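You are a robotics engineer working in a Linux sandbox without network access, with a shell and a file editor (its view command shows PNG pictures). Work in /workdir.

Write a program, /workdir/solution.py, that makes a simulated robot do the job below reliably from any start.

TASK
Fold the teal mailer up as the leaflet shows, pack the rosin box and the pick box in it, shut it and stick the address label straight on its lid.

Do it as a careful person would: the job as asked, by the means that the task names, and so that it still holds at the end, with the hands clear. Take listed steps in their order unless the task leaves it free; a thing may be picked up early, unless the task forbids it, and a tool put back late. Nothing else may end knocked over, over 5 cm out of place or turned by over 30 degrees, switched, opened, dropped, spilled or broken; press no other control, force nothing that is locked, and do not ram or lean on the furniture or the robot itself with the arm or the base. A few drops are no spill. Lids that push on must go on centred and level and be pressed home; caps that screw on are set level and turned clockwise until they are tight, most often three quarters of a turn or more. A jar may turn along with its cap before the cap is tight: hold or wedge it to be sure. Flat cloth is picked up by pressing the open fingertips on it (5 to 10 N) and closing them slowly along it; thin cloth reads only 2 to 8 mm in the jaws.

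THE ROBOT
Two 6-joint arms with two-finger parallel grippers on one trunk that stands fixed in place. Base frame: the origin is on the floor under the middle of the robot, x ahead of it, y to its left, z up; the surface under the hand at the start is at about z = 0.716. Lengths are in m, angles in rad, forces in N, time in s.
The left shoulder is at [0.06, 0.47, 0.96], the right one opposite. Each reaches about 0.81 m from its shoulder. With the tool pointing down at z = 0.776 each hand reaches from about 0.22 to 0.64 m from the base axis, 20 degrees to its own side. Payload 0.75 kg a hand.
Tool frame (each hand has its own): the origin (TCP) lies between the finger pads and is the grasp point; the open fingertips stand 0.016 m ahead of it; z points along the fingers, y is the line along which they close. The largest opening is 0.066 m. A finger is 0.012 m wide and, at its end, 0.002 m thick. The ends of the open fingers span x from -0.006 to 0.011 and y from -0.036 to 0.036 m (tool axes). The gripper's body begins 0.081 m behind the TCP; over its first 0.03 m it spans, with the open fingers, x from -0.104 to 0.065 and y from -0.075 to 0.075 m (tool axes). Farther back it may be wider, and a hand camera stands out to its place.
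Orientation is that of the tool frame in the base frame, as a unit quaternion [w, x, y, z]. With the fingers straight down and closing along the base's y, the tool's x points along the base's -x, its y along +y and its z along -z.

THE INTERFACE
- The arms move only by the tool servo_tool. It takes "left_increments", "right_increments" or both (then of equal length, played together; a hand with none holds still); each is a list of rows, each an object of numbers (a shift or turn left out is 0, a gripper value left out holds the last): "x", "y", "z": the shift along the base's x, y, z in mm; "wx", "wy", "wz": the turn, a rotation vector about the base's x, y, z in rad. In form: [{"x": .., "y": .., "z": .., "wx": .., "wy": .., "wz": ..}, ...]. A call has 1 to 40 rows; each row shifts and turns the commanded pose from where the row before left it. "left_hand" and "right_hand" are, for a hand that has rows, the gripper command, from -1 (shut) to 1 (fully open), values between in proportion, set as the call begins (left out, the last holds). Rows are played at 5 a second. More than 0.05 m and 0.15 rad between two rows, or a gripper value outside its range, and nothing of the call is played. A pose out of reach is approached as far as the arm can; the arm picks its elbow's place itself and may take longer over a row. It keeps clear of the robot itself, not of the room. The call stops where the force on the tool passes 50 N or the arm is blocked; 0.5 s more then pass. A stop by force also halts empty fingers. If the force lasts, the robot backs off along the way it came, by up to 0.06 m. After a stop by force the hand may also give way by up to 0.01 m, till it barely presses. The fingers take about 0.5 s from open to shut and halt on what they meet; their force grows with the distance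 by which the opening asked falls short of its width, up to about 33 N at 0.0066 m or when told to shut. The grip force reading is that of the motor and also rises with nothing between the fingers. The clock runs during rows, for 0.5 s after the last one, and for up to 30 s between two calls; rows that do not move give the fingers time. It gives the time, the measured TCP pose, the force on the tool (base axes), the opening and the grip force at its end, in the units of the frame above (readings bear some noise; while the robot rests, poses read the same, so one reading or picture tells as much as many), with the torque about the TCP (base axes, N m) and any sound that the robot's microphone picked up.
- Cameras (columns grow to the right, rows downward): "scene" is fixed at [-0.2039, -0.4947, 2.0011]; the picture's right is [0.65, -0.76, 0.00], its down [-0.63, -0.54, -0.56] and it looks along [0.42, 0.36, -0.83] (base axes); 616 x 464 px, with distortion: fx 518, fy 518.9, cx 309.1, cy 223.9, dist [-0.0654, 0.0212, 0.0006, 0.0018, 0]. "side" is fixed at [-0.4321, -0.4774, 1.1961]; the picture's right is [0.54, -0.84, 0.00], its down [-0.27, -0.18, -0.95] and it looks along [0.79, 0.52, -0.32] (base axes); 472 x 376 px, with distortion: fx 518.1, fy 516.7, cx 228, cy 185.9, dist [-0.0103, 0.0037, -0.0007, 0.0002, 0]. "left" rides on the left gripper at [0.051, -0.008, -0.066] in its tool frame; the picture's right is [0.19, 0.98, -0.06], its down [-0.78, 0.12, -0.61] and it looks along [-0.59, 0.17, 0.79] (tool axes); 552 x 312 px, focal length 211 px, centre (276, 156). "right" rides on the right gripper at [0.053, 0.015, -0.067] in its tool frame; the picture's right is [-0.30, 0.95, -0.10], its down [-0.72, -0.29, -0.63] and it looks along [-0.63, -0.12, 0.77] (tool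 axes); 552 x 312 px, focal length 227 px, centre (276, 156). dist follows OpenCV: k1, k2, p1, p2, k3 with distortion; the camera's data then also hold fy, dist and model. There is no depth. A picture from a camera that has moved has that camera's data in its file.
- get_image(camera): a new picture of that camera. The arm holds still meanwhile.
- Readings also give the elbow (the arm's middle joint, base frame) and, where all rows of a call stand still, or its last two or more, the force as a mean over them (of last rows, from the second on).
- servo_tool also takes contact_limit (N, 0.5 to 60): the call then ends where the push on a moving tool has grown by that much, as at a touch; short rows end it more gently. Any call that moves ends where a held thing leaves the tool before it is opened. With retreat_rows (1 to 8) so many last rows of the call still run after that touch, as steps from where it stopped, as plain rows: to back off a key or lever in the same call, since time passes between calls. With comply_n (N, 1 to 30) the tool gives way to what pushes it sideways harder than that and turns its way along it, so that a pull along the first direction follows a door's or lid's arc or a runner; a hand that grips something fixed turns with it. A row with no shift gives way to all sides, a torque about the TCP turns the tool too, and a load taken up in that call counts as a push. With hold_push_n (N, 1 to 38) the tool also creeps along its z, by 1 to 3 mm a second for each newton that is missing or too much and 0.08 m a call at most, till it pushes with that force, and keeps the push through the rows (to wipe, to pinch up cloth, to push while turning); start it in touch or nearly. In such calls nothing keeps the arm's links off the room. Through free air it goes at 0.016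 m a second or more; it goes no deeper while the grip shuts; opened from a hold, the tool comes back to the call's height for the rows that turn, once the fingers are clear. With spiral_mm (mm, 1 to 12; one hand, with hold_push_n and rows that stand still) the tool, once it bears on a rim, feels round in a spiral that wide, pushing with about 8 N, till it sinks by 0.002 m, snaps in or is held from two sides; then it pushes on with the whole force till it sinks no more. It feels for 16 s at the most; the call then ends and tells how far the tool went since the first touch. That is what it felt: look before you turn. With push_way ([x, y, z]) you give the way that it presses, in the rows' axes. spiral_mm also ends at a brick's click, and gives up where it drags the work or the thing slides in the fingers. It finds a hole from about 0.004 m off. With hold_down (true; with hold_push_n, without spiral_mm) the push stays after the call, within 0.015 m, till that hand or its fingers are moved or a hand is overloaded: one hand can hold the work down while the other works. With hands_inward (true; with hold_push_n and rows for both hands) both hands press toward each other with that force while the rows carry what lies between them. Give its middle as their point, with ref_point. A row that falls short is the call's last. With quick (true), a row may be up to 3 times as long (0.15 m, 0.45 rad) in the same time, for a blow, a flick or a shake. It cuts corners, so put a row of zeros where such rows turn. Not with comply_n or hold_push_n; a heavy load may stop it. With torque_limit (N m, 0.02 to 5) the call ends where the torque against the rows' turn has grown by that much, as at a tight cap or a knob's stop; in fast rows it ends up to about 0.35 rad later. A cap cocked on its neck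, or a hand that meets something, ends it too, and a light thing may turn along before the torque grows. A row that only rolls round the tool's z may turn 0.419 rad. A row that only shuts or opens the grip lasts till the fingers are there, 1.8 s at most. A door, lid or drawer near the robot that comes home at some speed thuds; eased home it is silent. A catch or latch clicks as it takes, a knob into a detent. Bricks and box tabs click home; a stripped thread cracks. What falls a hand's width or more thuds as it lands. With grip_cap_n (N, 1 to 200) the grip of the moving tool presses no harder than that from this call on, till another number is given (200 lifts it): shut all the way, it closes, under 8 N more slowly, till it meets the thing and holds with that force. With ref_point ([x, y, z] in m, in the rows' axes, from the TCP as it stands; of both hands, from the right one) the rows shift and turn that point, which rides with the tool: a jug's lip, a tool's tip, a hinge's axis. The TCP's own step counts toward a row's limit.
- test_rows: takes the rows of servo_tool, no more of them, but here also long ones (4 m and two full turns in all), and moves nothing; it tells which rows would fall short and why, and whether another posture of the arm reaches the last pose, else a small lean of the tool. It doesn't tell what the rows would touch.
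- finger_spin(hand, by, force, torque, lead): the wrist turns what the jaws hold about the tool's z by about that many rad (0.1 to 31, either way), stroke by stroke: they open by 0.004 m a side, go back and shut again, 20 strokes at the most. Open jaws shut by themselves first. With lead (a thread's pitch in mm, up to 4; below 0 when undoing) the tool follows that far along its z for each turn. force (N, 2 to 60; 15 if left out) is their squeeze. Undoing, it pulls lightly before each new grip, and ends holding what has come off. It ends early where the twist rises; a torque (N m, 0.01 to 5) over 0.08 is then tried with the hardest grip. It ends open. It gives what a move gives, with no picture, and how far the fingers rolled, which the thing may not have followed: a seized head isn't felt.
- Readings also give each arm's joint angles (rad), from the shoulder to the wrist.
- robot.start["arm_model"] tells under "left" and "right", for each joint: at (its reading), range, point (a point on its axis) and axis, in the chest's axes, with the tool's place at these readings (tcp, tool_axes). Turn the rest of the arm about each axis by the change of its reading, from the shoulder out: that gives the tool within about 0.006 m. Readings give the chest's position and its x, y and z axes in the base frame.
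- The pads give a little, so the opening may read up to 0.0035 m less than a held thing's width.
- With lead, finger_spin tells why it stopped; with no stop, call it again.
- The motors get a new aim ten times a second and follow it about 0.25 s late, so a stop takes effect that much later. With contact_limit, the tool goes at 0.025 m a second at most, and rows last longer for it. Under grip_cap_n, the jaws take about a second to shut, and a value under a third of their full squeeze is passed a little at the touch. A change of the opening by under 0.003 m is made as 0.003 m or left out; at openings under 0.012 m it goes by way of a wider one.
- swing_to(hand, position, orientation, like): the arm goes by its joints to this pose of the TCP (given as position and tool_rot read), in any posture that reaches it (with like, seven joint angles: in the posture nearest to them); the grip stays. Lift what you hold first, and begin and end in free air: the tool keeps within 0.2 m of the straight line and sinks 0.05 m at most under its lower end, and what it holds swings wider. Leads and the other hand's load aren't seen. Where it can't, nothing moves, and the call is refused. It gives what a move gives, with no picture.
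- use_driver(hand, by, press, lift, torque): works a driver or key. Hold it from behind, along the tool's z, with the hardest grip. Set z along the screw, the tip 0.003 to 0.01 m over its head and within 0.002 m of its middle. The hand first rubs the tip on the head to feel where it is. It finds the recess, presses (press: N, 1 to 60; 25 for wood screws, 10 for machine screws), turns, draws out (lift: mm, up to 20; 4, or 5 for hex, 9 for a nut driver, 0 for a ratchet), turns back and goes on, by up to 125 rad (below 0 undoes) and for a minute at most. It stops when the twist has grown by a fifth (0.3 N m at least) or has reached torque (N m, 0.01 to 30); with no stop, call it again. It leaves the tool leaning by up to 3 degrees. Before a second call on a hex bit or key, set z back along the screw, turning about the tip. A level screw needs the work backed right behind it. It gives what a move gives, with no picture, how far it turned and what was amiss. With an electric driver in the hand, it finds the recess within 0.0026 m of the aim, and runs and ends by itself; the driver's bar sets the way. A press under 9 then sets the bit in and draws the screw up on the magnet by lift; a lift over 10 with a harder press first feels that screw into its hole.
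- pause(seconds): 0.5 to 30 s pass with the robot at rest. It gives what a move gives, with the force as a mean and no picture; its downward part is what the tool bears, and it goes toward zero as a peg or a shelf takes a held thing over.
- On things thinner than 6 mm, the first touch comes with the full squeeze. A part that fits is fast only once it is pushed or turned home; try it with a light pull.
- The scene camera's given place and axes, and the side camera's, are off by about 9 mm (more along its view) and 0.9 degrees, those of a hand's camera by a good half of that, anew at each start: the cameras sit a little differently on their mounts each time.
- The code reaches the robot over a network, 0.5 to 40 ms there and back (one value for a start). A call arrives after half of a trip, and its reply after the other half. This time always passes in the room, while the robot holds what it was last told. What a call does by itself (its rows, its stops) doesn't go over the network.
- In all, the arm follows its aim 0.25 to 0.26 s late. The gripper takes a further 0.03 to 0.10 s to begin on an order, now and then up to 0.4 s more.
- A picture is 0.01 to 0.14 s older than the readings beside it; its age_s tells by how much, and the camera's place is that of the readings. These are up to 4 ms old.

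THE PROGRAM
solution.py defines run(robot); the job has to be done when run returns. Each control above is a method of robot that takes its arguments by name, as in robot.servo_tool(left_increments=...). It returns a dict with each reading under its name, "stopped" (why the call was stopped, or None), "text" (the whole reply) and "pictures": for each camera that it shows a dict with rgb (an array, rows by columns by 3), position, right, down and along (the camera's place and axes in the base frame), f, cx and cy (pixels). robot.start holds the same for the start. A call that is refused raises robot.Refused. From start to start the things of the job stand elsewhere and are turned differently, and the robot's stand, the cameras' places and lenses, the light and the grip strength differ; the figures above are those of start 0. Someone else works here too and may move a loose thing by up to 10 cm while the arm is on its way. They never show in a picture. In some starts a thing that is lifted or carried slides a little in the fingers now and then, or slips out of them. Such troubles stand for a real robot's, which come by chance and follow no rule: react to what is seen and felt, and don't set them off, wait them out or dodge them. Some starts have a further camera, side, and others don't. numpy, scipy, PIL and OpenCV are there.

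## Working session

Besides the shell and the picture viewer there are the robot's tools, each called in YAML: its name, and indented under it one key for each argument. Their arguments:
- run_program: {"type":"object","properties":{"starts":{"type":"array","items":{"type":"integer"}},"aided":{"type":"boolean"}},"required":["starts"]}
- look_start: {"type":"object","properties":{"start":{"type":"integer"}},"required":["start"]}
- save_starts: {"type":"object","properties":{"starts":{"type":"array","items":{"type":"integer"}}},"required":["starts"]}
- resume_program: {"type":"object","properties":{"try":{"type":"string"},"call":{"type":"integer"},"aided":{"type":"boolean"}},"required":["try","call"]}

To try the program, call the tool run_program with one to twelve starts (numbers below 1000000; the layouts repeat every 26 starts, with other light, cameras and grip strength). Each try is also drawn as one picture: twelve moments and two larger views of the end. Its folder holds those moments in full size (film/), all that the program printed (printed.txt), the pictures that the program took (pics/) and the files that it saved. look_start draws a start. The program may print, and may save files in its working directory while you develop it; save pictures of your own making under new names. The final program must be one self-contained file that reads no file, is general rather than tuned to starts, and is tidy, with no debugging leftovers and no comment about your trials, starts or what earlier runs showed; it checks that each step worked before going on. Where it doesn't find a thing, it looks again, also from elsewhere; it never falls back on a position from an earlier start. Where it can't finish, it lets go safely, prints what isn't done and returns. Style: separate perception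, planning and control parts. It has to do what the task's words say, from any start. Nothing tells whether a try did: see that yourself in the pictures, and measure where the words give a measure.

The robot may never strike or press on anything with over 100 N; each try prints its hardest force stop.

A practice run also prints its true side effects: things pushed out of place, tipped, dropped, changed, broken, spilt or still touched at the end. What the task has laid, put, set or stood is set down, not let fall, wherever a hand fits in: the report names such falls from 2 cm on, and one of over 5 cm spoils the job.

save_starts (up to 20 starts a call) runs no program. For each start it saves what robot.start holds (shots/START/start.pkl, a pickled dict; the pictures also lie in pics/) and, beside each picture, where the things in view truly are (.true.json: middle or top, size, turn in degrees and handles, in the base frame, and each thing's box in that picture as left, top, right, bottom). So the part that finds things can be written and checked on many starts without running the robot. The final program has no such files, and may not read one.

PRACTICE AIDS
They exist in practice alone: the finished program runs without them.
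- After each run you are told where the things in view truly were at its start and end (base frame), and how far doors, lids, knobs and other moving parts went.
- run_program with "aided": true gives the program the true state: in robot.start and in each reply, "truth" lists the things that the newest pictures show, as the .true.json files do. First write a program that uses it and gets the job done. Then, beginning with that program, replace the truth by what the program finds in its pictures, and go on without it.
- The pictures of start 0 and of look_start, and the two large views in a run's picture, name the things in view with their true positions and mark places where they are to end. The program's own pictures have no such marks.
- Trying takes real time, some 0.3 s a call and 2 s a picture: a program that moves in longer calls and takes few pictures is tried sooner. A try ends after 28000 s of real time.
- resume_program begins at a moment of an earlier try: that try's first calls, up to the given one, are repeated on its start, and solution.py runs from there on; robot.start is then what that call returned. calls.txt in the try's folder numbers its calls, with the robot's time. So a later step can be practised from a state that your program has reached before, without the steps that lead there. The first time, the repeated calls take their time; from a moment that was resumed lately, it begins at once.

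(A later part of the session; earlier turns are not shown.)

```bash
cd /workdir && cat src/f_skills.py
```

```text
# ======================================================================================
# Skills: what the hands do
# ======================================================================================

PARKED = Place(225, -72, 150, out=12, fore=10, twist=20)
BITE = 57.5         # an opening (mm) a little short of a flap's length, so that a finger that slips stops soon
HOLD_FORCE = 38     # as the robot reads it, with the joints' friction
HOLD_FLOOR = Place(40, -15, 5, out=44)
HOLD_FLAP = Place(146, 0, 5, out=44)
HOLD_WALL = Place(72, -12, 69, out=74)
HOLD_RIM = Place(86.5, -4, 69, out=60)
BOX_SEATS = {"pick box": Pose([27 * MM, 1 * MM, CARD / 2]), "rosin box": Pose([-29 * MM, 1 * MM, CARD / 2])}
LABEL_SEAT = Pose([20 * MM, 1 * MM, 64.5 * MM])
LABEL_WATCH = Place(75, 0, 43, out=8)


class Hands:
    """Moves the hands through places in a frame: the mailer's, unless another is given."""

    def __init__(self, world, arms):
        self.world, self.arms, self.bench, self.frame = world, arms, None, None

    @property
    def room(self):
        return Room(self.world, self.bench.things)

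    def at(self, frame):
        twin = copy.copy(self)
        twin.frame = frame
        return twin

    def poses(self, hand, places):
        return [(self.frame or self.world.mailer) * place.pose(hand) for place in places]

    def go(self, hand, *places, opening=None, **options):
        turn = (self.frame or self.world.mailer).R
        self.arms.move({hand: self.poses(hand, places)}, push={hand: [(place.wrench(hand) @ turn.T).ravel() for place in places]},
                       grip=None if opening is None else {hand: opening * MM}, **options)

    def fly(self, hand, first, *places, opening=None, **options):
        poses = self.poses(hand, (first, *places))
        self.arms.move({hand: self.arms.swing(hand, poses[0]) + poses[1:]}, speed=0.2, free=True,
                       grip=None if opening is None else {hand: opening * MM}, **options)

    def settle(self, hand, *places, within=1.5, opening=None, **options):
        self.arms.reach({hand: self.poses(hand, places)}, within * MM,
                        grip=None if opening is None else {hand: opening * MM}, **options)

    def point(self, hand, place):
        """Where the point of the hand that the place speaks of is now (mailer's frame, mm, as for the right hand)."""
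        on_hand = place.pose(hand).inverse()(place.but(aside=0).pose(hand).p)
        return (self.world.mailer.inverse() * self.world.tip(hand))(on_hand) * [SIDE[hand], 1, 1] / MM

    def grip(self, hand, opening, **options):
        return self.arms.grip(hand, opening * MM, **options) / MM

    def force(self, hand):
        return self.arms.force(hand)

    def wait(self, seconds):
        self.arms.robot.pause(seconds=seconds)

    def clicks(self):
        return self.arms.heard.count("click")

    def survey(self, *hands, guesses=()):
        """Find the mailer and its creases anew, with the fixed cameras and those of these hands."""
        views = [self.arms.look(camera) for camera in (*self.world.fixed, *hands)]
        raised = ["front"] if self.angle("front") > 45 else []
        raised += ["back", "lid", "tuck", "left wing", "right wing"] if self.angle("back") > 15 else []
        guesses = [{name: self.angle(name) for name in raised} | guess for guess in ({}, *guesses)]
        self.check(self.world.find_mailer(views, list(filter(None, guesses))), "the mailer does not look as it should")
        return views

    def aim(self, hand):
        """A last look before the hand touches the mailer."""
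        before = self.world.mailer
        self.survey(hand)
        self.check(np.linalg.norm(before.twist_to(self.world.mailer) * [1, 1, 0, 0, 0, 0.15]) < 25 * MM, "the mailer has moved")

    def expect(self, degrees, spread=8):
        self.world.assume_creases(degrees, spread)

    def angle(self, crease):
        return self.world.creases[crease] / DEG

    def check(self, condition, complaint):
        if not condition:
            raise Trouble(complaint)


class Folding(Hands):
    """The folding steps. Each begins and ends with both hands parked beside the mailer."""

    def stands(self, side):
        return bool(self.angle(side + " outer") > 70)

    def hold_place(self, hand):
        return HOLD_WALL if self.stands(hand) else HOLD_FLAP

    @staticmethod
    def above(place):
        return place.moved(x=60, y=-15, z=30) if place.values["z"] > 50 else place.moved(x=5, z=100)

    def hold(self, hand, place=None):
        place = place or self.hold_place(hand)
        self.fly(hand, self.above(place), place.moved(z=10), opening=50 if place is HOLD_WALL else 60)
        press = 10
        self.go(hand, place, place.but(press=press), speed=0.04)
        for _ in range(2):
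            press += (HOLD_FORCE - self.force(hand)) / 2.5
            self.go(hand, place.but(press=press))

    def unhold(self, hand, place=None):
        place = place or self.hold_place(hand)
        self.go(hand, place, place.moved(z=5), place.moved(z=15), self.above(place))
        self.fly(hand, PARKED, opening=66)

    def let_go(self, hand, held=None):
        self.fly(hand, PARKED, opening=66)
        self.unhold(OTHER[hand], held)

    def pinch(self, hand, pivot, lean, way):
        """One finger presses at the pivot, the other bites a flat flap's edge and lifts it. Returns whether it held."""
        def leaning(angle, opening=66, press=0):
            return pivot.but(**{lean: way * angle}, press=press, aside=np.sign(pivot.values["aside"]) * opening / 2)

        self.fly(hand, pivot.moved(z=100), pivot.moved(z=30), opening=66)
        self.aim(hand)
        self.settle(hand, pivot.moved(z=5))
        self.go(hand, pivot, pivot.but(press=16), speed=0.03)
        card = self.point(hand, pivot)[2]
        self.go(hand, leaning(-4.2, press=16))
        table = self.point(hand, leaning(0, -66))[2]
        level = np.clip((table - card) / 66 / DEG, -3.2, -2) + 0.2
        self.go(hand, leaning(level, press=15), leaning(level, press=19))
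        self.grip(hand, BITE, grip_cap_n=9)
        lifting = [leaning(level + lift, 61, 19 + lift) for lift in (0.3, 0.6, 0.9, 1.2)]
        pivot = pivot.moved(**{"y": -3 * way} if lean == "fore" else {"x": -3})
        self.go(hand, *lifting, *[leaning(angle, 61, 20) for angle in (1, 5, 10, 16, 22)])
        opening = self.grip(hand, BITE)
        self.go(hand, leaning(22, press=8), leaning(22), leaning(22).moved(z=5), leaning(22).moved(z=60), opening=66, grip_cap_n=200)
        return BITE + 0.7 < opening < 64.5

    def pinch_up(self, *how):
        """Raise a flat flap by the few degrees that let a finger under it."""
        for _ in range(3):
            if self.pinch(*how):
                break

    def raise_back_wall(self, hand):
        """Hook a finger behind the back ear and lift the wall by it."""
        if self.angle("back") < 10:
            self.pinch_up(hand, Place(106, 51.3, 1.5, aside=-33), "fore", 1)
            self.expect({"back": 4, hand + " back ear": 0}, 3)
        raised = self.angle("back")
        reach, height = polar(65.2, raised)
        hook = Place(107, 54 + reach, max(height - 10, -1), out=5, fore=-6, aside=27)
        self.fly(hand, hook.moved(z=60), hook.moved(z=40), opening=54)
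        self.hold(OTHER[hand], HOLD_FLOOR)
        self.aim(hand)
        self.settle(hand, hook.moved(z=15), hook.moved(z=3))
        path = [hook.but(press=3), hook.moved(y=-9, forward=2.5), hook.moved(y=-9, z=1, forward=2.5)]
        for angle in np.linspace(raised + 11, 88, 7):
            fore = max(-6, angle - 68)
            reach, height = polar(61, angle) - polar(np.interp(angle, (45, 75), (2, 7)), 85 + fore)
            path.append(hook.but(x=105, y=51 + reach, z=height, fore=fore, out=np.interp(angle, (15, 60), (5, 22)), forward=2.5))
        self.go(hand, *path)
        self.wait(6)
        back = [place.moved(y=1, z=4).but(forward=0) for place in path[:-5:-1]]
        self.go(hand, *back, back[-1].moved(x=8, z=31), back[-1].moved(x=70, y=-30, z=71))
        self.expect({hand + " back ear": 10})
        self.let_go(hand, HOLD_FLOOR)

    def fold_back_wall(self, hand):
        def pushing(angle):
            reach, height = polar(np.interp(angle, (45, 110), (90, 63)), angle) - polar(4, angle + 90)
            return Place(np.interp(angle, (45, 110), (66, 71)), 54 + reach, height, out=np.interp(angle, (130, 160), (66, 58)))

        self.hold(OTHER[hand])
        behind = pushing(45).but(y=180, z=32, out=64)
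        self.fly(hand, behind.moved(x=120, y=-60, z=70), opening=0)
        self.aim(hand)
        self.go(hand, behind.moved(x=85, z=10), behind, free=True)
        self.go(hand, behind.but(y=155, z=58), *map(pushing, np.linspace(45, 163, 14)), pushing(163).but(press=4))
        self.wait(20)
        self.go(hand, *map(pushing, np.linspace(150, 75, 7)), pushing(75).moved(y=35), pushing(75).moved(x=110, y=35, z=20))
        self.expect({"left back ear": -15, "right back ear": -15})
        self.expect({"lid": 0, "tuck": 0, "left wing": 0, "right wing": 0}, 3)
        self.let_go(hand)

    def fold_front_wall(self, hand):
        if self.angle("front") < 45:
            self.expect({"front": 1}, 2)
            self.pinch_up(hand, Place(99, -51.3, 1.5, aside=33), "fore", -1)
            self.expect({"front": 6}, 4)
        raised = min(self.angle("front"), 70)
        reach, height = polar(61, raised)
        hook = Place(-5, -60.3 - reach, max(height - 13, -1), out=5, fore=5, aside=-33)

        def pushing(angle):
            reach, height = polar(61, angle) - polar(13, max(angle, 60)) - polar(1.5, angle + 90)
            return hook.but(y=-52 - reach, z=height, out=8, fore=np.interp(angle, (30, 150), (5, 30)),
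                            aside=-33 if angle < 70 else -22, forward=-1 if angle < 70 else 0)

        self.fly(hand, hook.moved(z=60, out=3), opening=66)
        self.hold(OTHER[hand])
        self.aim(hand)
        self.settle(hand, hook.moved(z=20), hook.moved(z=3))
        self.go(hand, hook.but(press=3), hook.moved(y=12, forward=-1.5), *map(pushing, np.arange(raised + 19, 69, 10)), speed=0.1)
        self.go(hand, *map(pushing, range(75, 136, 10)), speed=0.1, opening=44)
        self.go(hand, *map(pushing, range(140, 166, 5)), *[pushing(165).but(press=press) for press in (1, 2, 3, 4)])
        self.wait(12)
        self.go(hand, *map(pushing, range(165, 94, -10)), pushing(85).but(y=-70, z=55), pushing(85).but(y=-75, z=75),
                pushing(85).but(x=100, y=-80, z=100), speed=0.15)
        self.expect({"left front ear": -25, "right front ear": -25}, 12)
        self.let_go(hand)

    def fold_ears(self, hand):
        self.hold(OTHER[hand])
        self.aim(hand)
        for end in (1, -1):
            track = ((36, -26, 10, 46), (39, 0, 11, 47), (34, 22, 19, 52), (25, 35, 26, 55), (12, 40, 32, 58),
                     (-3, 38, 35, 60), (-16, 31, 36, 61), (-23, 19, 37, 62))
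            path = [Place(90 + x, end * (54 - y), z, out=out, aside=-24 * end) for x, y, z, out in track]
            start = path[0].but(x=100, y=106 * end, z=16, out=50, aside=0)
            self.fly(hand, start.moved(x=55, z=100), start.moved(x=30, z=50), start, opening=0)
            self.go(hand, start.but(x=115, y=96 * end), path[0].but(aside=0), path[1].but(aside=0))
            self.go(hand, path[2], opening=48)
            self.go(hand, *path[3:], speed=0.03)
            pinch = path[-1].but(y=end * 50, aside=0)
            self.go(hand, pinch, pinch, pinch, opening=9)
            self.wait(2)
            self.go(hand, *path[:2:-1], path[3].moved(x=22, z=15), path[3].moved(x=30, z=85), opening=48)
        self.expect({"front": 85, "back": 84}, 4)
        self.let_go(hand)

    def roll_side(self, hand):
        """Curl the side over and press its top flat, so that all three creases keep some of their bend."""
        if self.angle(hand + " inner") < 45:
            self.pinch_up(hand, Place(159, 0, 1.5, twist=-90, aside=33), "out", -1)
            self.expect({hand + " inner": 6}, 4)
        hook = Place(227, -8, 3, out=4, fore=4, twist=-90, aside=-33)
        self.fly(hand, hook.moved(z=45), opening=66)
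        self.hold(OTHER[hand])
        self.aim(hand)
        self.go(hand, hook, free=True)
        curl = ((216, 3), (211, 22), (200, 45), (180, 73), (150, 92), (115, 104), (85, 104))
        self.go(hand, *[hook.but(x=x, z=z, fore=np.interp(x, (120, 200), (16, 4))) for x, z in curl])
        self.go(hand, hook.but(x=140, z=125, fore=16), hook.but(x=240, y=-20, z=135))
        top = Place(62, 15, 74, out=72)
        self.fly(hand, top.but(x=215, z=130, out=25), top.but(x=200, z=62, out=30), opening=14)
        self.go(hand, top.but(x=165, z=62, out=38), top.but(x=135, z=80, out=50), top.but(x=100, z=98, out=66), top.but(x=70, z=97), top.but(z=85, press=2),
                top.but(press=10), speed=0.08)
        self.go(hand, top.but(z=68, press=20))
        self.wait(8)
        self.go(hand, top, top.moved(z=20), top.moved(x=80, z=50), top.moved(x=150, y=-30, z=70))
        self.expect({hand + " outer": 50, hand + " top": 53, hand + " inner": 36})

    def square_front(self, hand):
        """Nudge the front wall upright: if it leans out, its ears' corners prop up the side walls' tops."""
        nudge = Place(35, -53, 50, out=10, fore=10, aside=-22)
        self.fly(hand, nudge.but(x=120, y=-75, z=125), nudge.but(y=-78, z=90), nudge.but(y=-78), opening=44)
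        self.go(hand, nudge, nudge, nudge.but(y=-70), speed=0.04)
        self.go(hand, nudge.but(y=-72, z=90), nudge.but(x=120, y=-70, z=125))

    def lock_side(self, hand):
        def pushing(angle):
            reach, height = polar(np.interp(angle, (50, 80), (62, 54)), angle) + polar(2.5, angle - 90)
            return Place(93.2 + reach, -3, height, out=17, fore=8, twist=-90, aside=-25)

        def squeezing(lean, opening, depth):
            place = pushing(90).but(out=lean, aside=-opening / 2)
            x, z = np.array([96, 64.5]) - polar(depth, 90 - lean) - polar(0.089 * depth * (lean < 0), -lean)
            return place.but(x=max(x, 97) if lean > 0 else x, z=z)

        enough = 2 + 2 * self.stands(OTHER[hand])
        shut, astride = squeezing(-19, 21, 36), Place(89, -3, 32, out=-15, fore=8, twist=-90)
        if self.stands(hand):
            self.fly(hand, astride.but(x=130, y=-20, z=120, out=0), astride.but(z=80, out=0), squeezing(-10, 50, 20), opening=50)
        else:
            self.fly(hand, pushing(30).moved(x=80, z=100), pushing(30).moved(x=35, z=30), opening=50)
            self.go(hand, *map(pushing, (45, 55, 65, 76, 88)), squeezing(8, 50, 12), squeezing(-10, 50, 20))
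        for lean, opening, depth in ((-24, 42, 32), (-24, 33, 34), (-22, 26, 35), (-19, 0, 36)):
            self.go(hand, squeezing(lean, max(opening, 21), depth), opening=opening)
        self.go(hand, shut, opening=0, grip_cap_n=8)
        for force in (12, 18, 23, 28, 33):
            if self.clicks() < enough:
< truncated lines 289-348 >
... flap under."""
        def touching(lid, tuck):
            crease = np.array([54.0, 0]) + polar(63, self.angle("back")) + polar(104.7, 90 + lid)
            return (crease - polar(42, 90 + lid) + polar(1.5, lid),
                    crease + polar(37, 90 + lid + tuck) + polar(1.5, lid + tuck))

        def wedge(lid, tuck, opening):
            on_lid, on_tuck = touching(lid, tuck)
            lean = np.arctan2(*(on_lid - on_tuck)[::-1]) / DEG
            down, back = polar(np.interp(tuck, (55, 95), (1, 5)), lid) + polar(np.interp(lid, (0, 35), (0, 2.5)), lid - 90)
            return Place(0, *on_tuck, out=np.interp(lid, (0, 45), (28, 10)), fore=max(lean, -12), aside=-opening / 2,
                         press=down, forward=-back)

        def pressing(lid, fore, opening, press=4):
            return Place(0, *touching(lid, 0)[0], out=10, fore=fore, aside=opening / 2, press=press)

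        lid, tuck = self.angle("back") + self.angle("lid") - 90, self.angle("tuck")
        self.hold(OTHER[hand], HOLD_RIM)
        self.aim(hand)
        if lid < 63:
            low = max(40, lid)
            self.fly(hand, wedge(lid, tuck, 54).moved(x=120, y=-40, z=40), opening=54)
            self.settle(hand, wedge(lid, tuck, 54).moved(z=35), wedge(lid, tuck, 54).moved(z=8))
            self.go(hand, *[wedge(*angles, 54) for angles in np.linspace((lid, tuck), (low, 100), 8)], speed=0.04)
            self.go(hand, wedge(max(low, 48), 115, 46), opening=46)
            for angle in (55, 62, 69):
                self.go(hand, wedge(max(low, angle), 115, 46), speed=0.04)
            self.go(hand, pressing(71, 16, 54), opening=54)
        else:
            self.fly(hand, pressing(lid, -2, 54, 0).moved(z=40), opening=54)
        self.go(hand, pressing(75, -2, 60), opening=60)
        self.go(hand, *[pressing(angle, -2, 60) for angle in (80, 85, 90)], pressing(90, -2, 60, 16), speed=0.04)
        self.wait(5)
        self.go(hand, pressing(90, -2, 60, 0), pressing(85, -2, 60, 0), speed=0.02)
        self.go(hand, pressing(90, -2, 60, 0).moved(z=70))
        self.let_go(hand, HOLD_RIM)
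        self.expect({"left wing": 92, "right wing": 92}, 2)


class Handling(Folding):
    """Moves whole things: the mailer, the boxes and the label."""

    def __init__(self, world, arms):
        super().__init__(world, arms)
        self.carried = {}   # for a hand that holds a box: where it took it, and the box's width in mm
        self.feeder_home = None

    def perform(self, step, hand):
        getattr(self, step.skill)(hand, *[step.box] if step.box else [])

    def drag(self, goal, pull=3, press=6, lean=5):
        """Slide the mailer under two fingertips that press on flat parts of it."""
        stations, spots, paths, pushes = way_between(self.world.mailer, goal), {}, {}, {}
        for hand in HANDS:
            options = [Place(145, -18, 1.5, twist=-90)] + [Place(195, -25, 1.5, twist=twist) for twist in (-90, 90, 130, -130)]
            if self.angle(hand + " outer") + self.angle(hand + " inner") > 15:
                options = [Place(72, -15, 1.5, out=8, fore=8, twist=-90)]
            elif self.angle("back") < 10:
                options = [Place(x, y, 1.5, twist=twist) for x, y in ((135, 0), (135, 35), (190, 0), (190, 35), (112, 85), (100, 165))
                           for twist in (90, 130, -90)]
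            _, (spots[hand],) = roomiest(self.room, [(hand, [spot]) for spot in options], 0, stations)
            upright = [station * spots[hand].pose(hand) for station in stations[:1] * 2 + stations]
            way = unit(upright[-1].p - upright[0].p)
            paths[hand] = [pose.nudged(np.r_[0, 0, 0, cross(EZ, way) * lean * DEG]) for pose in upright]
            pushes[hand] = [np.r_[along * way - down * EZ, 0, 0, 0] for along, down in [(0, 0), (0, press)] + [(pull, press)] * 7]
            self.fly(hand, spots[hand].but(x=210, z=130), spots[hand].but(z=85), opening=0)
        self.arms.move({hand: path[0].shifted(10 * MM * EZ) for hand, path in paths.items()}, free=True)
        self.arms.move(paths, speed=0.06, push=pushes)
        self.world.assume_mailer(goal, 6 * MM, 0.04)
        self.arms.move({hand: paths[hand][-1:] + self.poses(hand, [spot.but(z=85), spot.but(x=210, z=130)])
                        for hand, spot in spots.items()})

    def carry(self, goal, squeeze=5):
        """Move the mailer, once its side walls stand, between the fingertips of both hands."""
        stations, paths, pushes = way_between(self.world.mailer, goal), {}, {}
        side = Place(96, -12, 38, out=52, inward=squeeze)
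        for hand in HANDS:
            places = [(stations[0], side)] + [(station, side.moved(z=5)) for station in stations] + [(goal, side)]
            paths[hand] = [frame * place.pose(hand) for frame, place in places]
            pushes[hand] = [(place.wrench(hand) @ frame.R.T).ravel() for frame, place in places]
            self.fly(hand, side.but(x=150, z=100, inward=0), side.but(x=104, inward=0), opening=56)
        self.arms.move(paths, speed=0.06, push=pushes)
        self.world.assume_mailer(goal, 6 * MM, 0.04)
        self.arms.move({hand: self.poses(hand, [side.but(x=106), side.but(x=150, z=100)]) for hand in HANDS}, speed=0.08)

    def take_box(self, hand, name):
        """Grip a box and lift it a little."""
        things, width = self.bench.things, BOXES[name][0] / MM
        self.check(name in things, f"the {name} is not in sight")
        things[name] = plan_box_grip(self.room, name, things[name], [hand])[2]
        for height in (120, 45, 28):
            self.at(things[name]).fly(hand, BOX_GRIP.moved(z=height), opening=66)
            self.check(self.bench.trace_box(name, self.arms.look(hand)), f"the {name} is not where it was")
        near = self.at(things[name])
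        near.settle(hand, BOX_GRIP.moved(z=23), within=2.5, opening=width + 18)
        near.go(hand, BOX_GRIP, speed=0.06)
        held = self.grip(hand, 0, grip_cap_n=12)
        self.check(abs(held - width) < 8, f"the fingers missed the {name}")
        self.carried[hand] = near.frame, held
        near.go(hand, BOX_GRIP.moved(z=BOX_LIFT), carrying=True)

    def put_box(self, hand, frame):
        """Set the held box down in the frame and draw the hand up."""
        near, width = self.at(frame), self.carried[hand][1]
        self.check(abs(self.grip(hand, 0) - width) < 5, "a box slipped from the fingers")
        near.go(hand, BOX_GRIP.moved(z=8), BOX_GRIP.but(press=3), speed=0.06, carrying=True)
        self.grip(hand, width + 9, grip_cap_n=200)
        del self.carried[hand]
        near.go(hand, BOX_GRIP.moved(z=75))

    def move_box(self, hand, goal):
        """Carry the held box low over the table and set it down."""
        start = self.world.tip(hand) * BOX_GRIP.moved(z=BOX_LIFT).pose(hand).inverse()
        self.arms.move({hand: [frame * BOX_GRIP.moved(z=BOX_LIFT).pose(hand) for frame in way_between(start, goal)]}, carrying=True)
        self.put_box(hand, goal)
        self.at(goal).go(hand, BOX_GRIP.moved(z=120))

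    def pack(self, hand, name):
        self.take_box(hand, name)
        self.fly(hand, BOX_GRIP.moved(x=215, z=BOX_LIFT + 5), carrying=True)
        self.aim(OTHER[hand])
        self.go(hand, BOX_GRIP.moved(x=150, y=-5, z=78), carrying=True)
        seat = self.world.mailer * BOX_SEATS[name]
        self.at(seat).settle(hand, BOX_GRIP.moved(z=76), within=2, carrying=True)
        self.put_box(hand, seat)
        self.grip(hand, 66)
        self.see_packed(hand, name, seat)
        self.go(hand, BOX_GRIP.moved(x=170, y=-20, z=110))
        self.fly(hand, PARKED)

    def see_packed(self, hand, name, seat):
        self.bench.things[name] = seat
        self.check(self.bench.trace_box(name, self.arms.look(hand)) and self.bench.packed(name), f"the {name} is not in the mailer")

    def see_feeder(self, hand):
        self.check("feeder" in self.bench.things, "the label is not in sight")
        for _ in range(2):
            label, views = self.bench.things["feeder"] * LABEL_ON_FEEDER, []
            for place in (Place(-10, -10, 75, fore=-8, twist=90), Place(45, -5, 65, out=46, fore=-10, twist=90)):
                self.at(label).fly(hand, place, opening=66)
                views.append(self.arms.look(hand))
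            if self.bench.trace_label(views):
                return self.bench.things["feeder"]
        raise Trouble("the label is not where it was")

    def turn_feeder(self, hand, angle):
        side = np.sign(SIDE[hand] * angle)
        touch = Place(63 * side, 33, 48, out=4 + 22 * side)
        beside, above = touch.moved(x=20 * side), touch.moved(x=20 * side, z=100)
        arc = [turned_feeder(self.bench.things["feeder"], part) for part in np.linspace(0, angle, 9)]
        self.at(arc[0]).fly(hand, above, opening=36)
        self.at(arc[0]).settle(hand, beside, within=3)
        self.arms.move({hand: [frame * touch.pose(hand) for frame in arc]}, speed=0.04)
        self.bench.things["feeder"] = arc[-1]
        self.at(arc[-1]).go(hand, beside, above)

    def present_label(self, hand):
        """If the feeder stands too close to the robot, turn it until the hand gets at the label."""
        for _ in range(3):
            feeder = self.see_feeder(hand)
            self.feeder_home = self.feeder_home or feeder
            angle = plan_feeder_turn(self.room, feeder, hand)
            if not angle:
                break
            self.turn_feeder(hand, angle)
        self.fly(hand, PARKED)
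        self.check(not angle, "the label is too close to the robot")

    def return_feeder(self, hand):
        for _ in range(3):
            angle = wrap(self.feeder_home.yaw - self.bench.things["feeder"].yaw)
            if abs(angle) < 12 * DEG:
                break
            self.turn_feeder(hand, angle)
            self.at(self.bench.things["feeder"]).fly(hand, Place(0, -10, 170, twist=90), opening=66)
            self.bench.trace_feeder(self.arms.look(hand))
        self.fly(hand, PARKED)
        self.check(abs(angle) < 12 * DEG, "the feeder is still turned")

    def take_label(self, hand):
        """Take the label's overhanging corner from the side and peel the label off its feeder."""
        near, (over, beside, grip) = self.at(self.see_feeder(hand) * LABEL_ON_FEEDER), LABEL_APPROACH
        near.fly(hand, over, opening=20)
        near.settle(hand, beside)
        near.settle(hand, grip, within=2)
        self.grip(hand, 0)
        near.go(hand, *[grip.moved(y=y, z=z) for y, z in ((2, 15), (8, 35), (20, 60), (20, 90))], speed=0.04)

    def see_label(self, hand):
        """Where this hand's camera sees the label on the lid."""
        view = self.arms.look(hand)
        self.world.loosen_mailer(2 * MM, 0.015)
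        self.world.see_mailer(view)
        seat = self.world.mailer * LABEL_SEAT
        self.check(self.bench.shows_label(view, seat), "the label is not on the lid")
        pose, _, plain = trace_rectangle([view], seat, LABEL, 0.08)
        return pose if plain > 0.3 else seat

    def lay_label(self, hand):
        """Lay the label straight on the lid; the other hand watches, and tacks it down before it is let go."""
        grip, helper = LABEL_GRIP.but(z=3.5, out=64), OTHER[hand]
        self.take_label(hand)
        self.expect({"back": 90, "lid": 91, "tuck": 89, "left wing": 92, "right wing": 92}, 0.5)
        self.survey(helper)
        seat = frame = self.world.mailer * LABEL_SEAT
        self.at(seat).fly(helper, LABEL_WATCH, opening=66)
        self.at(frame).fly(hand, grip.moved(x=-5, y=7, z=70), grip.moved(x=-5, y=7, z=45))
        self.at(frame).go(hand, grip.moved(x=-2, y=3, z=25), grip.moved(z=10), grip, speed=0.03)
        for _ in range(3):
            seen = self.see_label(helper)
            seat = self.world.mailer * LABEL_SEAT
            error = seen.twist_to(seat)
            if np.linalg.norm(error[:2]) < 3 * MM and abs(error[5]) < 1.5 * DEG:
                break
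            frame = seat * seen.inverse() * frame
            self.at(frame).go(hand, grip.moved(z=8), grip, speed=0.03)
        tack, loose = Place(15, 7, 0, out=25), grip.but(aside=-3)
        self.at(seat).go(helper, tack.moved(z=12), opening=40, free=True)
        self.at(seat).go(helper, tack, tack.but(press=10), speed=0.03)
        self.at(frame).go(hand, loose, opening=6)
        self.at(frame).go(hand, loose.moved(x=25, y=-10), speed=0.02)
        self.at(frame).go(hand, loose.moved(x=80, y=-20, z=50))
        self.fly(hand, PARKED, opening=66)
        self.at(seat).go(helper, tack, tack.moved(z=20))
        self.fly(helper, PARKED, opening=66)

    def press_label(self, hand):
        """Dab all over the label with both fingertips, working away from where it already sticks."""
        self.at(self.world.mailer * LABEL_SEAT).fly(hand, LABEL_WATCH, opening=66)
        label = self.at(self.see_label(hand))
        dabs = [Place(x, y, 0, out=10) for line, x in enumerate(np.linspace(24, -24, 5))
                for y in np.linspace(17, -17, 5) * (-1) ** line]
        label.go(hand, *[dab.but(z=z, press=0 if z else 7) for dab in dabs for z in (5, 4, 0, 0, 5, 5)], opening=42)
        label.go(hand, LABEL_WATCH, opening=66)
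        askew = wrap(self.see_label(hand).yaw - self.world.mailer.yaw)
        self.fly(hand, PARKED)
        self.check(abs(askew) < 5 * DEG, "the label sits askew")


class Rehearsal(Handling):
    """Goes through a step without the robot, to learn how much room it takes."""

    def __init__(self, world):
        super().__init__(copy.deepcopy(world), None)
        self.tracks = {hand: [(PARKED.pose(hand), FULL_OPENING)] for hand in HANDS}

    def sweep(self, step, hand):
        card = card_points(self.world.creases)
        self.perform(step, hand)
        self.expect(step.creases)
        return Sweep(self.tracks, card)

    def go(self, hand, *places, opening=None, **_):
        track, to_mailer = self.tracks[hand], self.world.mailer.inverse()
        track += [(to_mailer * pose, track[-1][1] if opening is None else opening * MM) for pose in self.poses(hand, places)]

    fly = settle = go

    def point(self, hand, place):
        return [place.values[axis] for axis in "xyz"]

    def grip(self, hand, opening, **_):
        return 60

    def force(self, hand):
        return HOLD_FORCE

    def clicks(self):
        return 0

    def take_box(self, hand, name):
        self.carried[hand] = None, 60

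    def see_label(self, hand):
        return self.world.mailer * LABEL_SEAT

    def skip(self, *_):
        pass

    wait = survey = check = see_packed = take_label = present_label = return_feeder = skip


def rehearse(world, steps):
    """For each of the steps in turn, its sweep for each hand that may do it."""
    sweeps = []
    for step in steps:
        tries = {hand: Rehearsal(world) for hand in step.hands}
        sweeps.append({hand: tries[hand].sweep(step, hand) for hand in step.hands})
        world = tries[step.hands[0]].world
    return sweeps
```

```bash
cd /workdir && sed -n 286,350p src/f_skills.py
```

```text
        self.go(hand, shut, opening=0, grip_cap_n=8)
        for force in (12, 18, 23, 28, 33):
            if self.clicks() < enough:
                self.go(hand, shut.but(press=force, inward=-3))
        self.go(hand, shut.moved(z=4))
        self.go(hand, astride, opening=40, grip_cap_n=200)
        self.go(hand, astride.but(z=45, out=-8), astride.but(z=80, out=0), astride.but(x=130, y=-20, z=120, out=0))
        self.check(self.clicks() >= enough, "the tabs did not click into their slots")

    def fold_side(self, hand):
        if self.angle(hand + " outer") < 25:
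            self.roll_side(hand)
        else:
            self.hold(OTHER[hand])
            self.aim(hand)
        if not self.stands(OTHER[hand]):
            self.square_front(hand)
        self.lock_side(hand)
        self.expect({f"{hand} {end} ear": 90 for end in ("front", "back")}, 1)
        self.expect({"front": 89, "back": 89}, 2)
        self.let_go(hand)

    def fold_tuck(self, hand):
        """Take the tuck flap by its side edge and roll it over, leaving it springy enough to hold the lid shut."""
        self.hold(OTHER[hand])
        self.aim(hand)
        _, y, z = panel_poses(Pose(), self.world.creases)["tuck"](PANELS["tuck"].pivot) / MM
        first = max(0, self.angle("back") + self.angle("lid") + self.angle("tuck") - 90)

        def rolled(angle):
            up, ahead = polar(32, angle)
            return Place(54, y - ahead, z + up, out=90, twist=180, fore=angle)

        self.fly(hand, rolled(first).but(x=150, y=0, z=230), rolled(first).but(x=105), opening=40)
        self.settle(hand, rolled(first))
        self.grip(hand, 0)
        self.go(hand, *[rolled(angle).moved(fore=min(angle, 12)) for angle in np.linspace(first + 10, 112, 11)], opening=0)
        self.go(hand, *map(rolled, np.linspace(102, 56, 6)))
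        self.go(hand, rolled(56), rolled(56), rolled(56).but(x=100), rolled(56).moved(x=110, y=-30), opening=36)
        self.expect({hand + " wing": -8})
        self.expect({"lid": 0}, 4)
        self.let_go(hand)

    def fold_wing(self, hand):
        self.hold(OTHER[hand])
        self.aim(hand)
        _, y, z = panel_poses(Pose(), self.world.creases)["lid"]([0, 172 * MM, 0]) / MM
        track = ((42, 0), (37, 23), (27, 37), (13, 43), (-3, 41), (-17, 33), (-24, 20))
        path = [Place(82 + x, y - ahead, z, out=72, aside=-24) for x, ahead in track]
        start = path[0].but(y=y + 22, aside=0)
        self.fly(hand, start.moved(x=70, y=-50, z=20), start.moved(x=40), start, opening=0)
        self.go(hand, path[0].but(aside=0))
        self.go(hand, path[1], opening=48)
        self.go(hand, *path[2:], speed=0.04)
        pinch = path[-1].but(y=y - 4, aside=0)
        self.go(hand, pinch, pinch, pinch, opening=9)
        self.wait(1)
        self.go(hand, *path[:2:-1], path[2], path[2].moved(x=50), opening=48)
        self.expect({"lid": 0}, 4)
        self.let_go(hand)

    def shut_lid(self, hand):
        """Bring the lid down with one fingertip on it and the other bending the tuck flap under."""
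        def touching(lid, tuck):
            crease = np.array([54.0, 0]) + polar(63, self.angle("back")) + polar(104.7, 90 + lid)
```

```bash
cd /workdir && sed -n 1,400p src/c_perception.py
```

```text
# ======================================================================================
# Perception
# ======================================================================================

class View:
    """One picture with its lens."""

    def __init__(self, camera, data):
        self.camera = camera
        self.rgb = cv2.GaussianBlur(np.asarray(data["rgb"], np.float32), (0, 0), 0.7)
        self.focal = np.array([data["f"], data.get("fy", data["f"])], float)
        self.centre = np.array([data["cx"], data["cy"]], float)
        if "dist" in data:
            lens = np.array([[self.focal[0], 0, self.centre[0]], [0, self.focal[1], self.centre[1]], [0, 0, 1]])
            self.rgb = cv2.undistort(self.rgb, lens, np.asarray(data["dist"], float))
        u, _, vt = np.linalg.svd(np.c_[data["right"], data["down"], data["along"]])
        self.stated = Pose(data["position"], u @ vt)
        self.pose = self.stated
        self.size = np.array(self.rgb.shape[1::-1])

    def project(self, points):
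        local = (points - self.pose.p) @ self.pose.R
        return self.centre + self.focal * local[..., :2] / np.maximum(local[..., 2:], 1e-3)

    def rays(self, pixels):
        flat = (np.asarray(pixels, float) - self.centre) / self.focal
        return np.concatenate([flat, np.ones_like(flat[..., :1])], axis=-1) @ self.pose.R.T

    def on_level(self, pixels, height):
        rays = self.rays(pixels)
        return self.pose.p + rays * (height - self.pose.p[2]) / np.minimum(rays[..., 2:], -1e-3)

    def shows(self, points, margin=4):
        pixels = self.project(points)
        ahead = (points - self.pose.p) @ self.pose.R[:, 2] > 0.02
        return ahead & np.all((pixels > margin) & (pixels < self.size - 1 - margin), axis=-1)

    def across(self, points, tangents, outwards):
        """Pixels of edge points, the edges' outward normals there, and pixels per metre along these."""
        pixels = self.project(points)
        along = unit(self.project(points + 1e-4 * tangents) - pixels)
        normals = np.c_[along[:, 1], -along[:, 0]]
        normals *= np.where(np.sum((self.project(points + 1e-4 * outwards) - pixels) * normals, 1) < 0, -1, 1)[:, None]
        slopes = np.stack([np.sum((self.project(points + 1e-5 * e) - pixels) * normals, 1) / 1e-5
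                           for e in (EX, EY, EZ)], axis=1)
        return pixels, normals, slopes

    def silhouette(self, outlines):
        """A mask, at half the picture's size, of these convex outlines."""
        mask = np.zeros(self.rgb[::2, ::2].shape[:2], np.uint8)
        for corners in outlines:
            depth = (corners - self.pose.p) @ self.pose.R[:, 2] - 0.01
            if depth.min() < 0:
                after, beyond = np.roll(corners, -1, axis=0), np.roll(depth, -1)
                cuts = corners + (after - corners) * (depth / (depth - beyond + 1e-12))[:, None]
                corners = np.vstack([corners[depth > 0], cuts[depth * beyond < 0]])
            if len(corners):
                cv2.fillConvexPoly(mask, cv2.convexHull((8 * self.project(corners)).astype(np.int32)), 1, shift=4)
        return mask

    @staticmethod
    def sample(image, pixels):
        return map_coordinates(image, [pixels[..., 1], pixels[..., 0]], order=1, mode="nearest")

    @cached_property
    def brightness(self):
        return self.rgb.max(axis=2)

    @cached_property
    def teal_excess(self):
        return self.rgb @ np.float32([-1, 0.65, 0.35])

    @cached_property
    def tealness(self):
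        return self.teal_excess / (self.teal_excess + 2 * self.rgb[..., 0] + 30)

    @cached_property
    def teal_votes(self):
        """1 where the card shows, -1 where the table or the like does, 0 where the dark robot may hide either."""
        return (self.tealness > 0.12).astype(np.float32) - ((self.tealness < -0.03) & (self.brightness > 80))

    @cached_property
    def teal_shares(self):
        return self.teal_votes[::2, ::2] / (np.sum(self.teal_votes > 0) / 4 + 500)

    @cached_property
    def chroma(self):
        return -np.diff(np.log(self.rgb + 4), axis=2)


def find_steps(view, pixels, normals, reach, signal, inside, outside):
    """Along each normal, the offset at which the signal drops from an inside to an outside pixel."""
    offsets = np.arange(-np.ceil(reach.max()) - 3, np.ceil(reach.max()) + 3.1, 0.5)
    lines = pixels[:, None] + offsets[None, :, None] * normals[:, None]
    drop = -gaussian_filter1d(view.sample(signal, lines), 1.5, axis=1, order=1)
    fits = np.roll(view.sample(inside.astype(np.float32), lines) > 0.5, 6, axis=1)
    fits &= np.roll(view.sample(outside.astype(np.float32), lines) > 0.5, -6, axis=1)
    fits &= (np.abs(offsets) <= reach[:, None]) & np.all((lines > 2) & (lines < view.size - 3), axis=2)
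    fits &= (drop >= np.roll(drop, 1, axis=1)) & (drop >= np.roll(drop, -1, axis=1)) & (drop > 0.5)
    best = (drop * fits * np.exp(-(offsets / reach[:, None]) ** 2)).argmax(axis=1).clip(1, len(offsets) - 2)
    rows = np.arange(len(pixels))
    before, peak, after = drop[rows, best - 1], drop[rows, best], drop[rows, best + 1]
    refined = offsets[best] + 0.25 * np.clip((before - after) / (before - 2 * peak + after - 1e-9), -2, 2)
    return refined, fits[rows, best]


def panel_edges(spacing=4 * MM):
    """Samples of the panels' edges: panel index, point, tangent and outward direction."""
    rows = []
    for index, panel in enumerate(PANELS.values()):
        for a, b in zip(panel.outline, np.roll(panel.outline, -1, axis=0)):
            length, tangent = np.linalg.norm(b - a), unit(b - a)
            rows += [(index, a + along * tangent, tangent, cross(tangent, EZ))
                     for along in np.arange(2.5 * MM, length - 2 * MM, spacing)]
    return tuple(np.array(column) for column in zip(*rows))


EDGES = panel_edges()


def card_points(creases):
    poses = panel_poses(Pose(), creases)
    return np.vstack([poses[name](EDGES[1][EDGES[0] == index]) for index, name in enumerate(PANELS)])


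def card_hits(poses, origin, targets):
    """For rays from origin through the targets: how far (target = 1) each meets card, else infinity."""
    nearest = np.full(len(targets), np.inf)
    for name, panel in PANELS.items():
        to_flat = poses[name].inverse()
        start = to_flat(origin)
        rays = to_flat(targets) - start
        reach = -start[2] / np.where(np.abs(rays[:, 2]) < 1e-9, 1e-9, rays[:, 2])
        hits = start[:2] + reach[:, None] * rays[:, :2]
        corners = panel.outline[:, :2]
        sides = np.roll(corners, -1, axis=0) - corners
        relative = hits[:, None] - corners
        inside = np.all(sides[:, 0] * relative[..., 1] - sides[:, 1] * relative[..., 0] >= 0, axis=1)
        nearest = np.where(inside & (reach > 0), np.minimum(nearest, reach), nearest)
    return nearest


class World:
    """A Kalman filter over the arms' and cameras' errors and the mailer's pose and creases.

    Its frame is near the base frame, with the table level.
    """

    DRIFT = np.array([2, 2, 3, 4, 4, 4]) * 1e-3

    def __init__(self, start):
        self.fixed = sorted(set(start["pictures"]) - set(HANDS))
        self.arms = {hand: Kinematics(start, hand) for hand in HANDS}
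        self.joints = {hand: self.arms[hand].read(start) for hand in HANDS}
        self.travel = {hand: np.zeros(6) for hand in HANDS}
        self.opening = {hand: start[hand + "_width"] for hand in HANDS}
        self.mounts = {hand: self.arms[hand].forward(self.joints[hand]).inverse()
                       * View(hand, start["pictures"][hand]).stated for hand in HANDS}
        spreads = {"mailer": [0.1, 0.1, 8 * MM, 1e-4, 1e-4, 1.0], "creases": [1e-3] * len(CREASES)}
        for camera in ("scene", "side"):
            spreads[camera] = [7 * MM] * 3 + [0.01] * 3
        for hand in HANDS:
            spreads[hand, "offset"] = [0.015, 0.02, 0.02, 0.03, 0.03, 0.03]
            spreads[hand, "drift"] = self.DRIFT
            spreads[hand, "backlash"] = [0.002] * 6
            spreads[hand, "flex"] = [1e-6, 1e-3, 3e-3, 0.015, 0.015, 0.03]
            spreads[hand, "base"] = [4 * MM] * 3 + [0.008] * 3
            spreads[hand, "mount"] = [4.5 * MM] * 3 + [0.006] * 3
        ends = np.cumsum([len(spread) for spread in spreads.values()])
        self.at = {key: np.arange(end - len(spreads[key]), end) for key, end in zip(spreads, ends)}
        self.at.update({name: self.at["creases"][[i]] for i, name in enumerate(CREASES)})
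        self.state = np.zeros(ends[-1])
        self.cov = np.diag(np.concatenate(list(spreads.values())) ** 2)
        self.state[self.at["mailer"][2]] = 0.72
        for hand in HANDS:
            self.state[self.at[hand, "backlash"]] = 0.0015

    def __getitem__(self, key):
        return self.state[self.at[key]]

    # ---- what the state says -----------------------------------------------------------

    @property
    def mailer(self):
        x = self["mailer"]
        return Pose(x[:3], rotation([x[3], x[4], 0]) @ rotation(EZ * x[5]))

    @property
    def table(self):
        return self["mailer"][2] - CARD / 2

    @property
    def creases(self):
        return dict(zip(CREASES, self["creases"]))

    def base(self, hand):
        error = self[hand, "base"]
        return Pose.about(self.arms[hand].points[0], error[3:], 1).shifted(error[:3])

    def joint_error(self, hand, q, travel):
        """True less read joint angles; travel is -1..1 by the way that each joint last went."""
        return (self[hand, "offset"] + self[hand, "drift"] - self[hand, "backlash"] * travel
                + self[hand, "flex"] * self.arms[hand].gravity(q))

    def true_joints(self, hand):
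        return self.joints[hand] + self.joint_error(hand, self.joints[hand], self.travel[hand])

    def tool(self, hand):
        return self.base(hand) * self.arms[hand].forward(self.true_joints(hand))

    def tip(self, hand):
        return self.tool(hand) * TIP

    def mount(self, hand):
        return self.mounts[hand].nudged(self[hand, "mount"])

    def place(self, view):
        """Give the view its best pose; returns how that pose moves with the state."""
        camera = view.camera
        motion = np.zeros((6, len(self.state)))
        if camera not in HANDS:
            view.pose = view.stated.nudged(self[camera])
            motion[:, self.at[camera]] = np.eye(6)
            return motion
        arm, tool = self.arms[camera], self.tool(camera)
        view.pose = tool * self.mount(camera)
        J = arm.jacobian(self.true_joints(camera), view.pose.p)
        by_base = np.eye(6)
        by_base[:3, 3:] = cross(np.eye(3), view.pose.p - arm.points[0]).T
        for part, block in (("offset", J), ("drift", J), ("backlash", -J * self.travel[camera]),
                            ("flex", J * arm.gravity(self.joints[camera])), ("base", by_base),
                            ("mount", np.kron(np.eye(2), tool.R))):
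            motion[:, self.at[camera, part]] = block
        return motion

    def place_all(self, views):
        for view in views:
            self.place(view)
        return views

    # ---- what changes it ---------------------------------------------------------------

    def follow(self, reading):
        """Take in the readings after a move."""
        for hand in HANDS:
            q = self.arms[hand].read(reading)
            moved = q - self.joints[hand]
            self.joints[hand] = q
            self.opening[hand] = reading[hand + "_width"]
            self.travel[hand] = np.clip(self.travel[hand] + moved / 0.005, -1, 1)
            kept = np.exp(-np.linalg.norm(moved) / 1.0)
            index = self.at[hand, "drift"]
            self.state[index] *= kept
            self.cov[index] *= kept
            self.cov[:, index] *= kept
            self.cov[index, index] += (1 - kept ** 2) * self.DRIFT ** 2

    def assume(self, index, values, spreads):
        self.state[index] = values
        self.cov[index] = 0
        self.cov[:, index] = 0
        self.cov[index, index] = np.square(spreads)

    def assume_mailer(self, pose, shift, turn):
        self.assume(self.at["mailer"][[0, 1, 5]], [pose.p[0], pose.p[1], pose.yaw], [shift, shift, turn])

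    def loosen_mailer(self, shift, turn):
        index = self.at["mailer"][[0, 1, 5]]
        self.cov[index, index] += np.square([shift, shift, turn])

    def assume_creases(self, degrees, spread_degrees):
        for name, angle in degrees.items():
            self.assume(self.at[name], angle * DEG, spread_degrees * DEG)

    def _fit(self, measure, rounds=(1, 0.7, 0.5, 0.3, 0.15, 0.07, 0, 0)):
        """Iterated robust update. measure(reach_of) gives residuals in pixels, their slopes by the
        state and the number of edge points looked for. Returns how many fit, and that number."""
        prior, information = self.state.copy(), np.linalg.inv(self.cov)
        for share in rounds:
            def reach_of(slopes):
                spread = np.sqrt(np.sum((slopes @ self.cov) * slopes, axis=1))
                return np.maximum(share * np.minimum(2.5 * spread, 45), 3.0)

            residuals, slopes, sought = measure(reach_of)
            if len(residuals) < 10:
                self.state = prior
                return 0, sought
            scale, step = reach_of(slopes) / 4, np.zeros_like(prior)
            for widen in (4, 2, 1, 1):
                weights = 1 / (1 + ((residuals - slopes @ step) / (widen * scale)) ** 2) / (1 + scale) ** 2
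                total = information + (slopes.T * weights) @ slopes
                step = np.linalg.solve(total, (slopes.T * weights) @ residuals + information @ (prior - self.state))
            self.state = self.state + step
        self.cov = np.linalg.inv(total)
        self.cov = (self.cov + self.cov.T) / 2
        return int(np.sum(np.abs(residuals - slopes @ step) < 1.2)), sought

    def _update(self, measure, least_share):
        before = self.state.copy(), self.cov.copy()
        good, sought = self._fit(measure)
        if good < least_share * sought:
            self.state, self.cov = before
        return good, sought

    def see_fingers(self, view):
        """Fit a hand camera's seat to the outline of that hand's open fingers."""
        hand = view.camera
        points, tangents, outwards = finger_outline(self.opening[hand])
        brightness = view.brightness

        def measure(reach_of):
            view.pose = self.mount(hand)
            pixels, normals, by_point = view.across(points, tangents, outwards)
            slopes = np.zeros((len(points), len(self.state)))
            slopes[:, self.at[hand, "mount"]] = -np.c_[by_point, cross(points - view.pose.p, by_point)]
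            offsets, found = find_steps(view, pixels, normals, reach_of(slopes), -brightness,
                                        brightness < 75, brightness > 80)
            return offsets[found], slopes[found], len(points)

        return self._update(measure, 0.6)

    def cover(self, views):
        """The votes for and against teal inside the mailer's silhouette; all the teal in a picture counts about 1."""
        poses = panel_poses(self.mailer, self.creases)
        outlines = [poses[name](panel.outline) for name, panel in PANELS.items()]
        return np.concatenate([view.teal_shares[view.silhouette(outlines) > 0] for view in views])

    def search_mailer(self, views):
        """Move the mailer and its unsure creases to where its silhouette covers the teal best."""
        spreads = np.sqrt(np.diag(self.cov))
        unsure = [i for i in self.at["creases"] if spreads[i] > 5 * DEG]
        index = np.r_[self.at["mailer"][[0, 1, 5]], unsure].astype(int)
        scale, expected = np.r_[0.03, 0.03, 0.15, spreads[unsure]], self.state[index]

        def worth(offsets):
            self.state[index] = expected + offsets * scale
            self.state[unsure] = self.state[unsure].clip(-45 * DEG, 105 * DEG)
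            return self.cover(views).sum() - 0.004 * np.log1p(offsets ** 2).sum()

        shifts = np.linspace(-4, 4, 7)
        best = max((np.r_[x, y, np.zeros(len(index) - 2)] for x in shifts for y in shifts), key=worth)
        for steps in ((0.5, 1, 2, 3, 4), (0.5, 1, 2), (0.25, 0.5, 1, 2, 3), (0.15, 0.4), (0.08, 0.25), (0.05, 0.15)):
            for way in np.eye(len(index)):
                best = max((best + step * way for step in np.r_[0, steps, np.negative(steps)]), key=worth)
        worth(best)
        self.assume(index, self.state[index], np.r_[7 * MM, 7 * MM, 0.04, np.full(len(unsure), 4.9 * DEG)])

    def see_mailer(self, view, least_share=0.3):
        """Fit everything to the mailer's outline against what lies behind it."""
        owners, flat_points, flat_tangents, flat_outwards = EDGES
        signal, tealness = view.teal_excess, view.tealness
        inside, outside = tealness > 0.1, (tealness < 0) & (view.brightness > 70)

        def measure(reach_of):
            camera_motion = self.place(view)
            poses = panel_poses(self.mailer, self.creases)
            turns = np.array([poses[name].R for name in PANELS])[owners]
            points = np.einsum("nij,nj->ni", turns, flat_points) + np.array([poses[name].p for name in PANELS])[owners]
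            tangents, outwards = (np.einsum("nij,nj->ni", turns, v) for v in (flat_tangents, flat_outwards))
            sight = unit(view.pose.p - points)
            facing = np.sum(sight * turns[:, :, 2], axis=1)
            points = points + turns[:, :, 2] * (np.sign(facing) * CARD / 2)[:, None]
            pixels, normals, by_point = view.across(points, tangents, outwards)
            keep = view.shows(points) & (np.abs(facing) > 0.15)
            for beyond in (5, 1.8 * MM * np.linalg.norm(by_point, axis=1, keepdims=True)):
                keep &= np.isinf(card_hits(poses, view.pose.p, view.pose.p + view.rays(pixels + beyond * normals)))
            keep &= view.sample(view.brightness, pixels) > 50
            if not keep.any():
                return [], [], 1
            points, by_point = points[keep], by_point[keep]
            slopes = -np.c_[by_point, cross(points - view.pose.p, by_point)] @ camera_motion
            slopes[:, self.at["mailer"]] = np.c_[by_point, cross(points - self.mailer.p, by_point)]
            for index, name in enumerate(PANELS):
                mine = owners[keep] == index
                while name != "floor" and mine.any():
                    panel = PANELS[name]
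                    swing = cross(poses[name].R @ panel.axis, points[mine] - poses[name](panel.pivot))
                    slopes[mine, self.at[name][0]] = np.sum(swing * by_point[mine], axis=1)
                    name = panel.parent
            offsets, found = find_steps(view, pixels[keep], normals[keep], reach_of(slopes), signal, inside, outside)
            return offsets[found], slopes[found], len(points)

        result = self._update(measure, least_share)
        self.place(view)
        return result

    def find_mailer(self, views, guesses):
        """Fit the mailer as it is believed to be or, if that does clearly better, with one of the guesses at its creases.

        Returns whether it looks like the pictures then.
        """
        before, trials = (self.state, self.cov), []
        for guess in ({}, *guesses):
            self.state, self.cov = copy.deepcopy(before)
            self.assume_creases(guess, 12)
            self.place_all(views)
            self.search_mailer(views)
            good, sought = np.sum([self.see_mailer(view) for view in views], axis=0)
            teal = self.cover(self.place_all(views)).sum() / len(views)
            trials.append(((0.95 if guess else 1) * good - sought / 3 + 4000 * teal, self.state, self.cov))
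```

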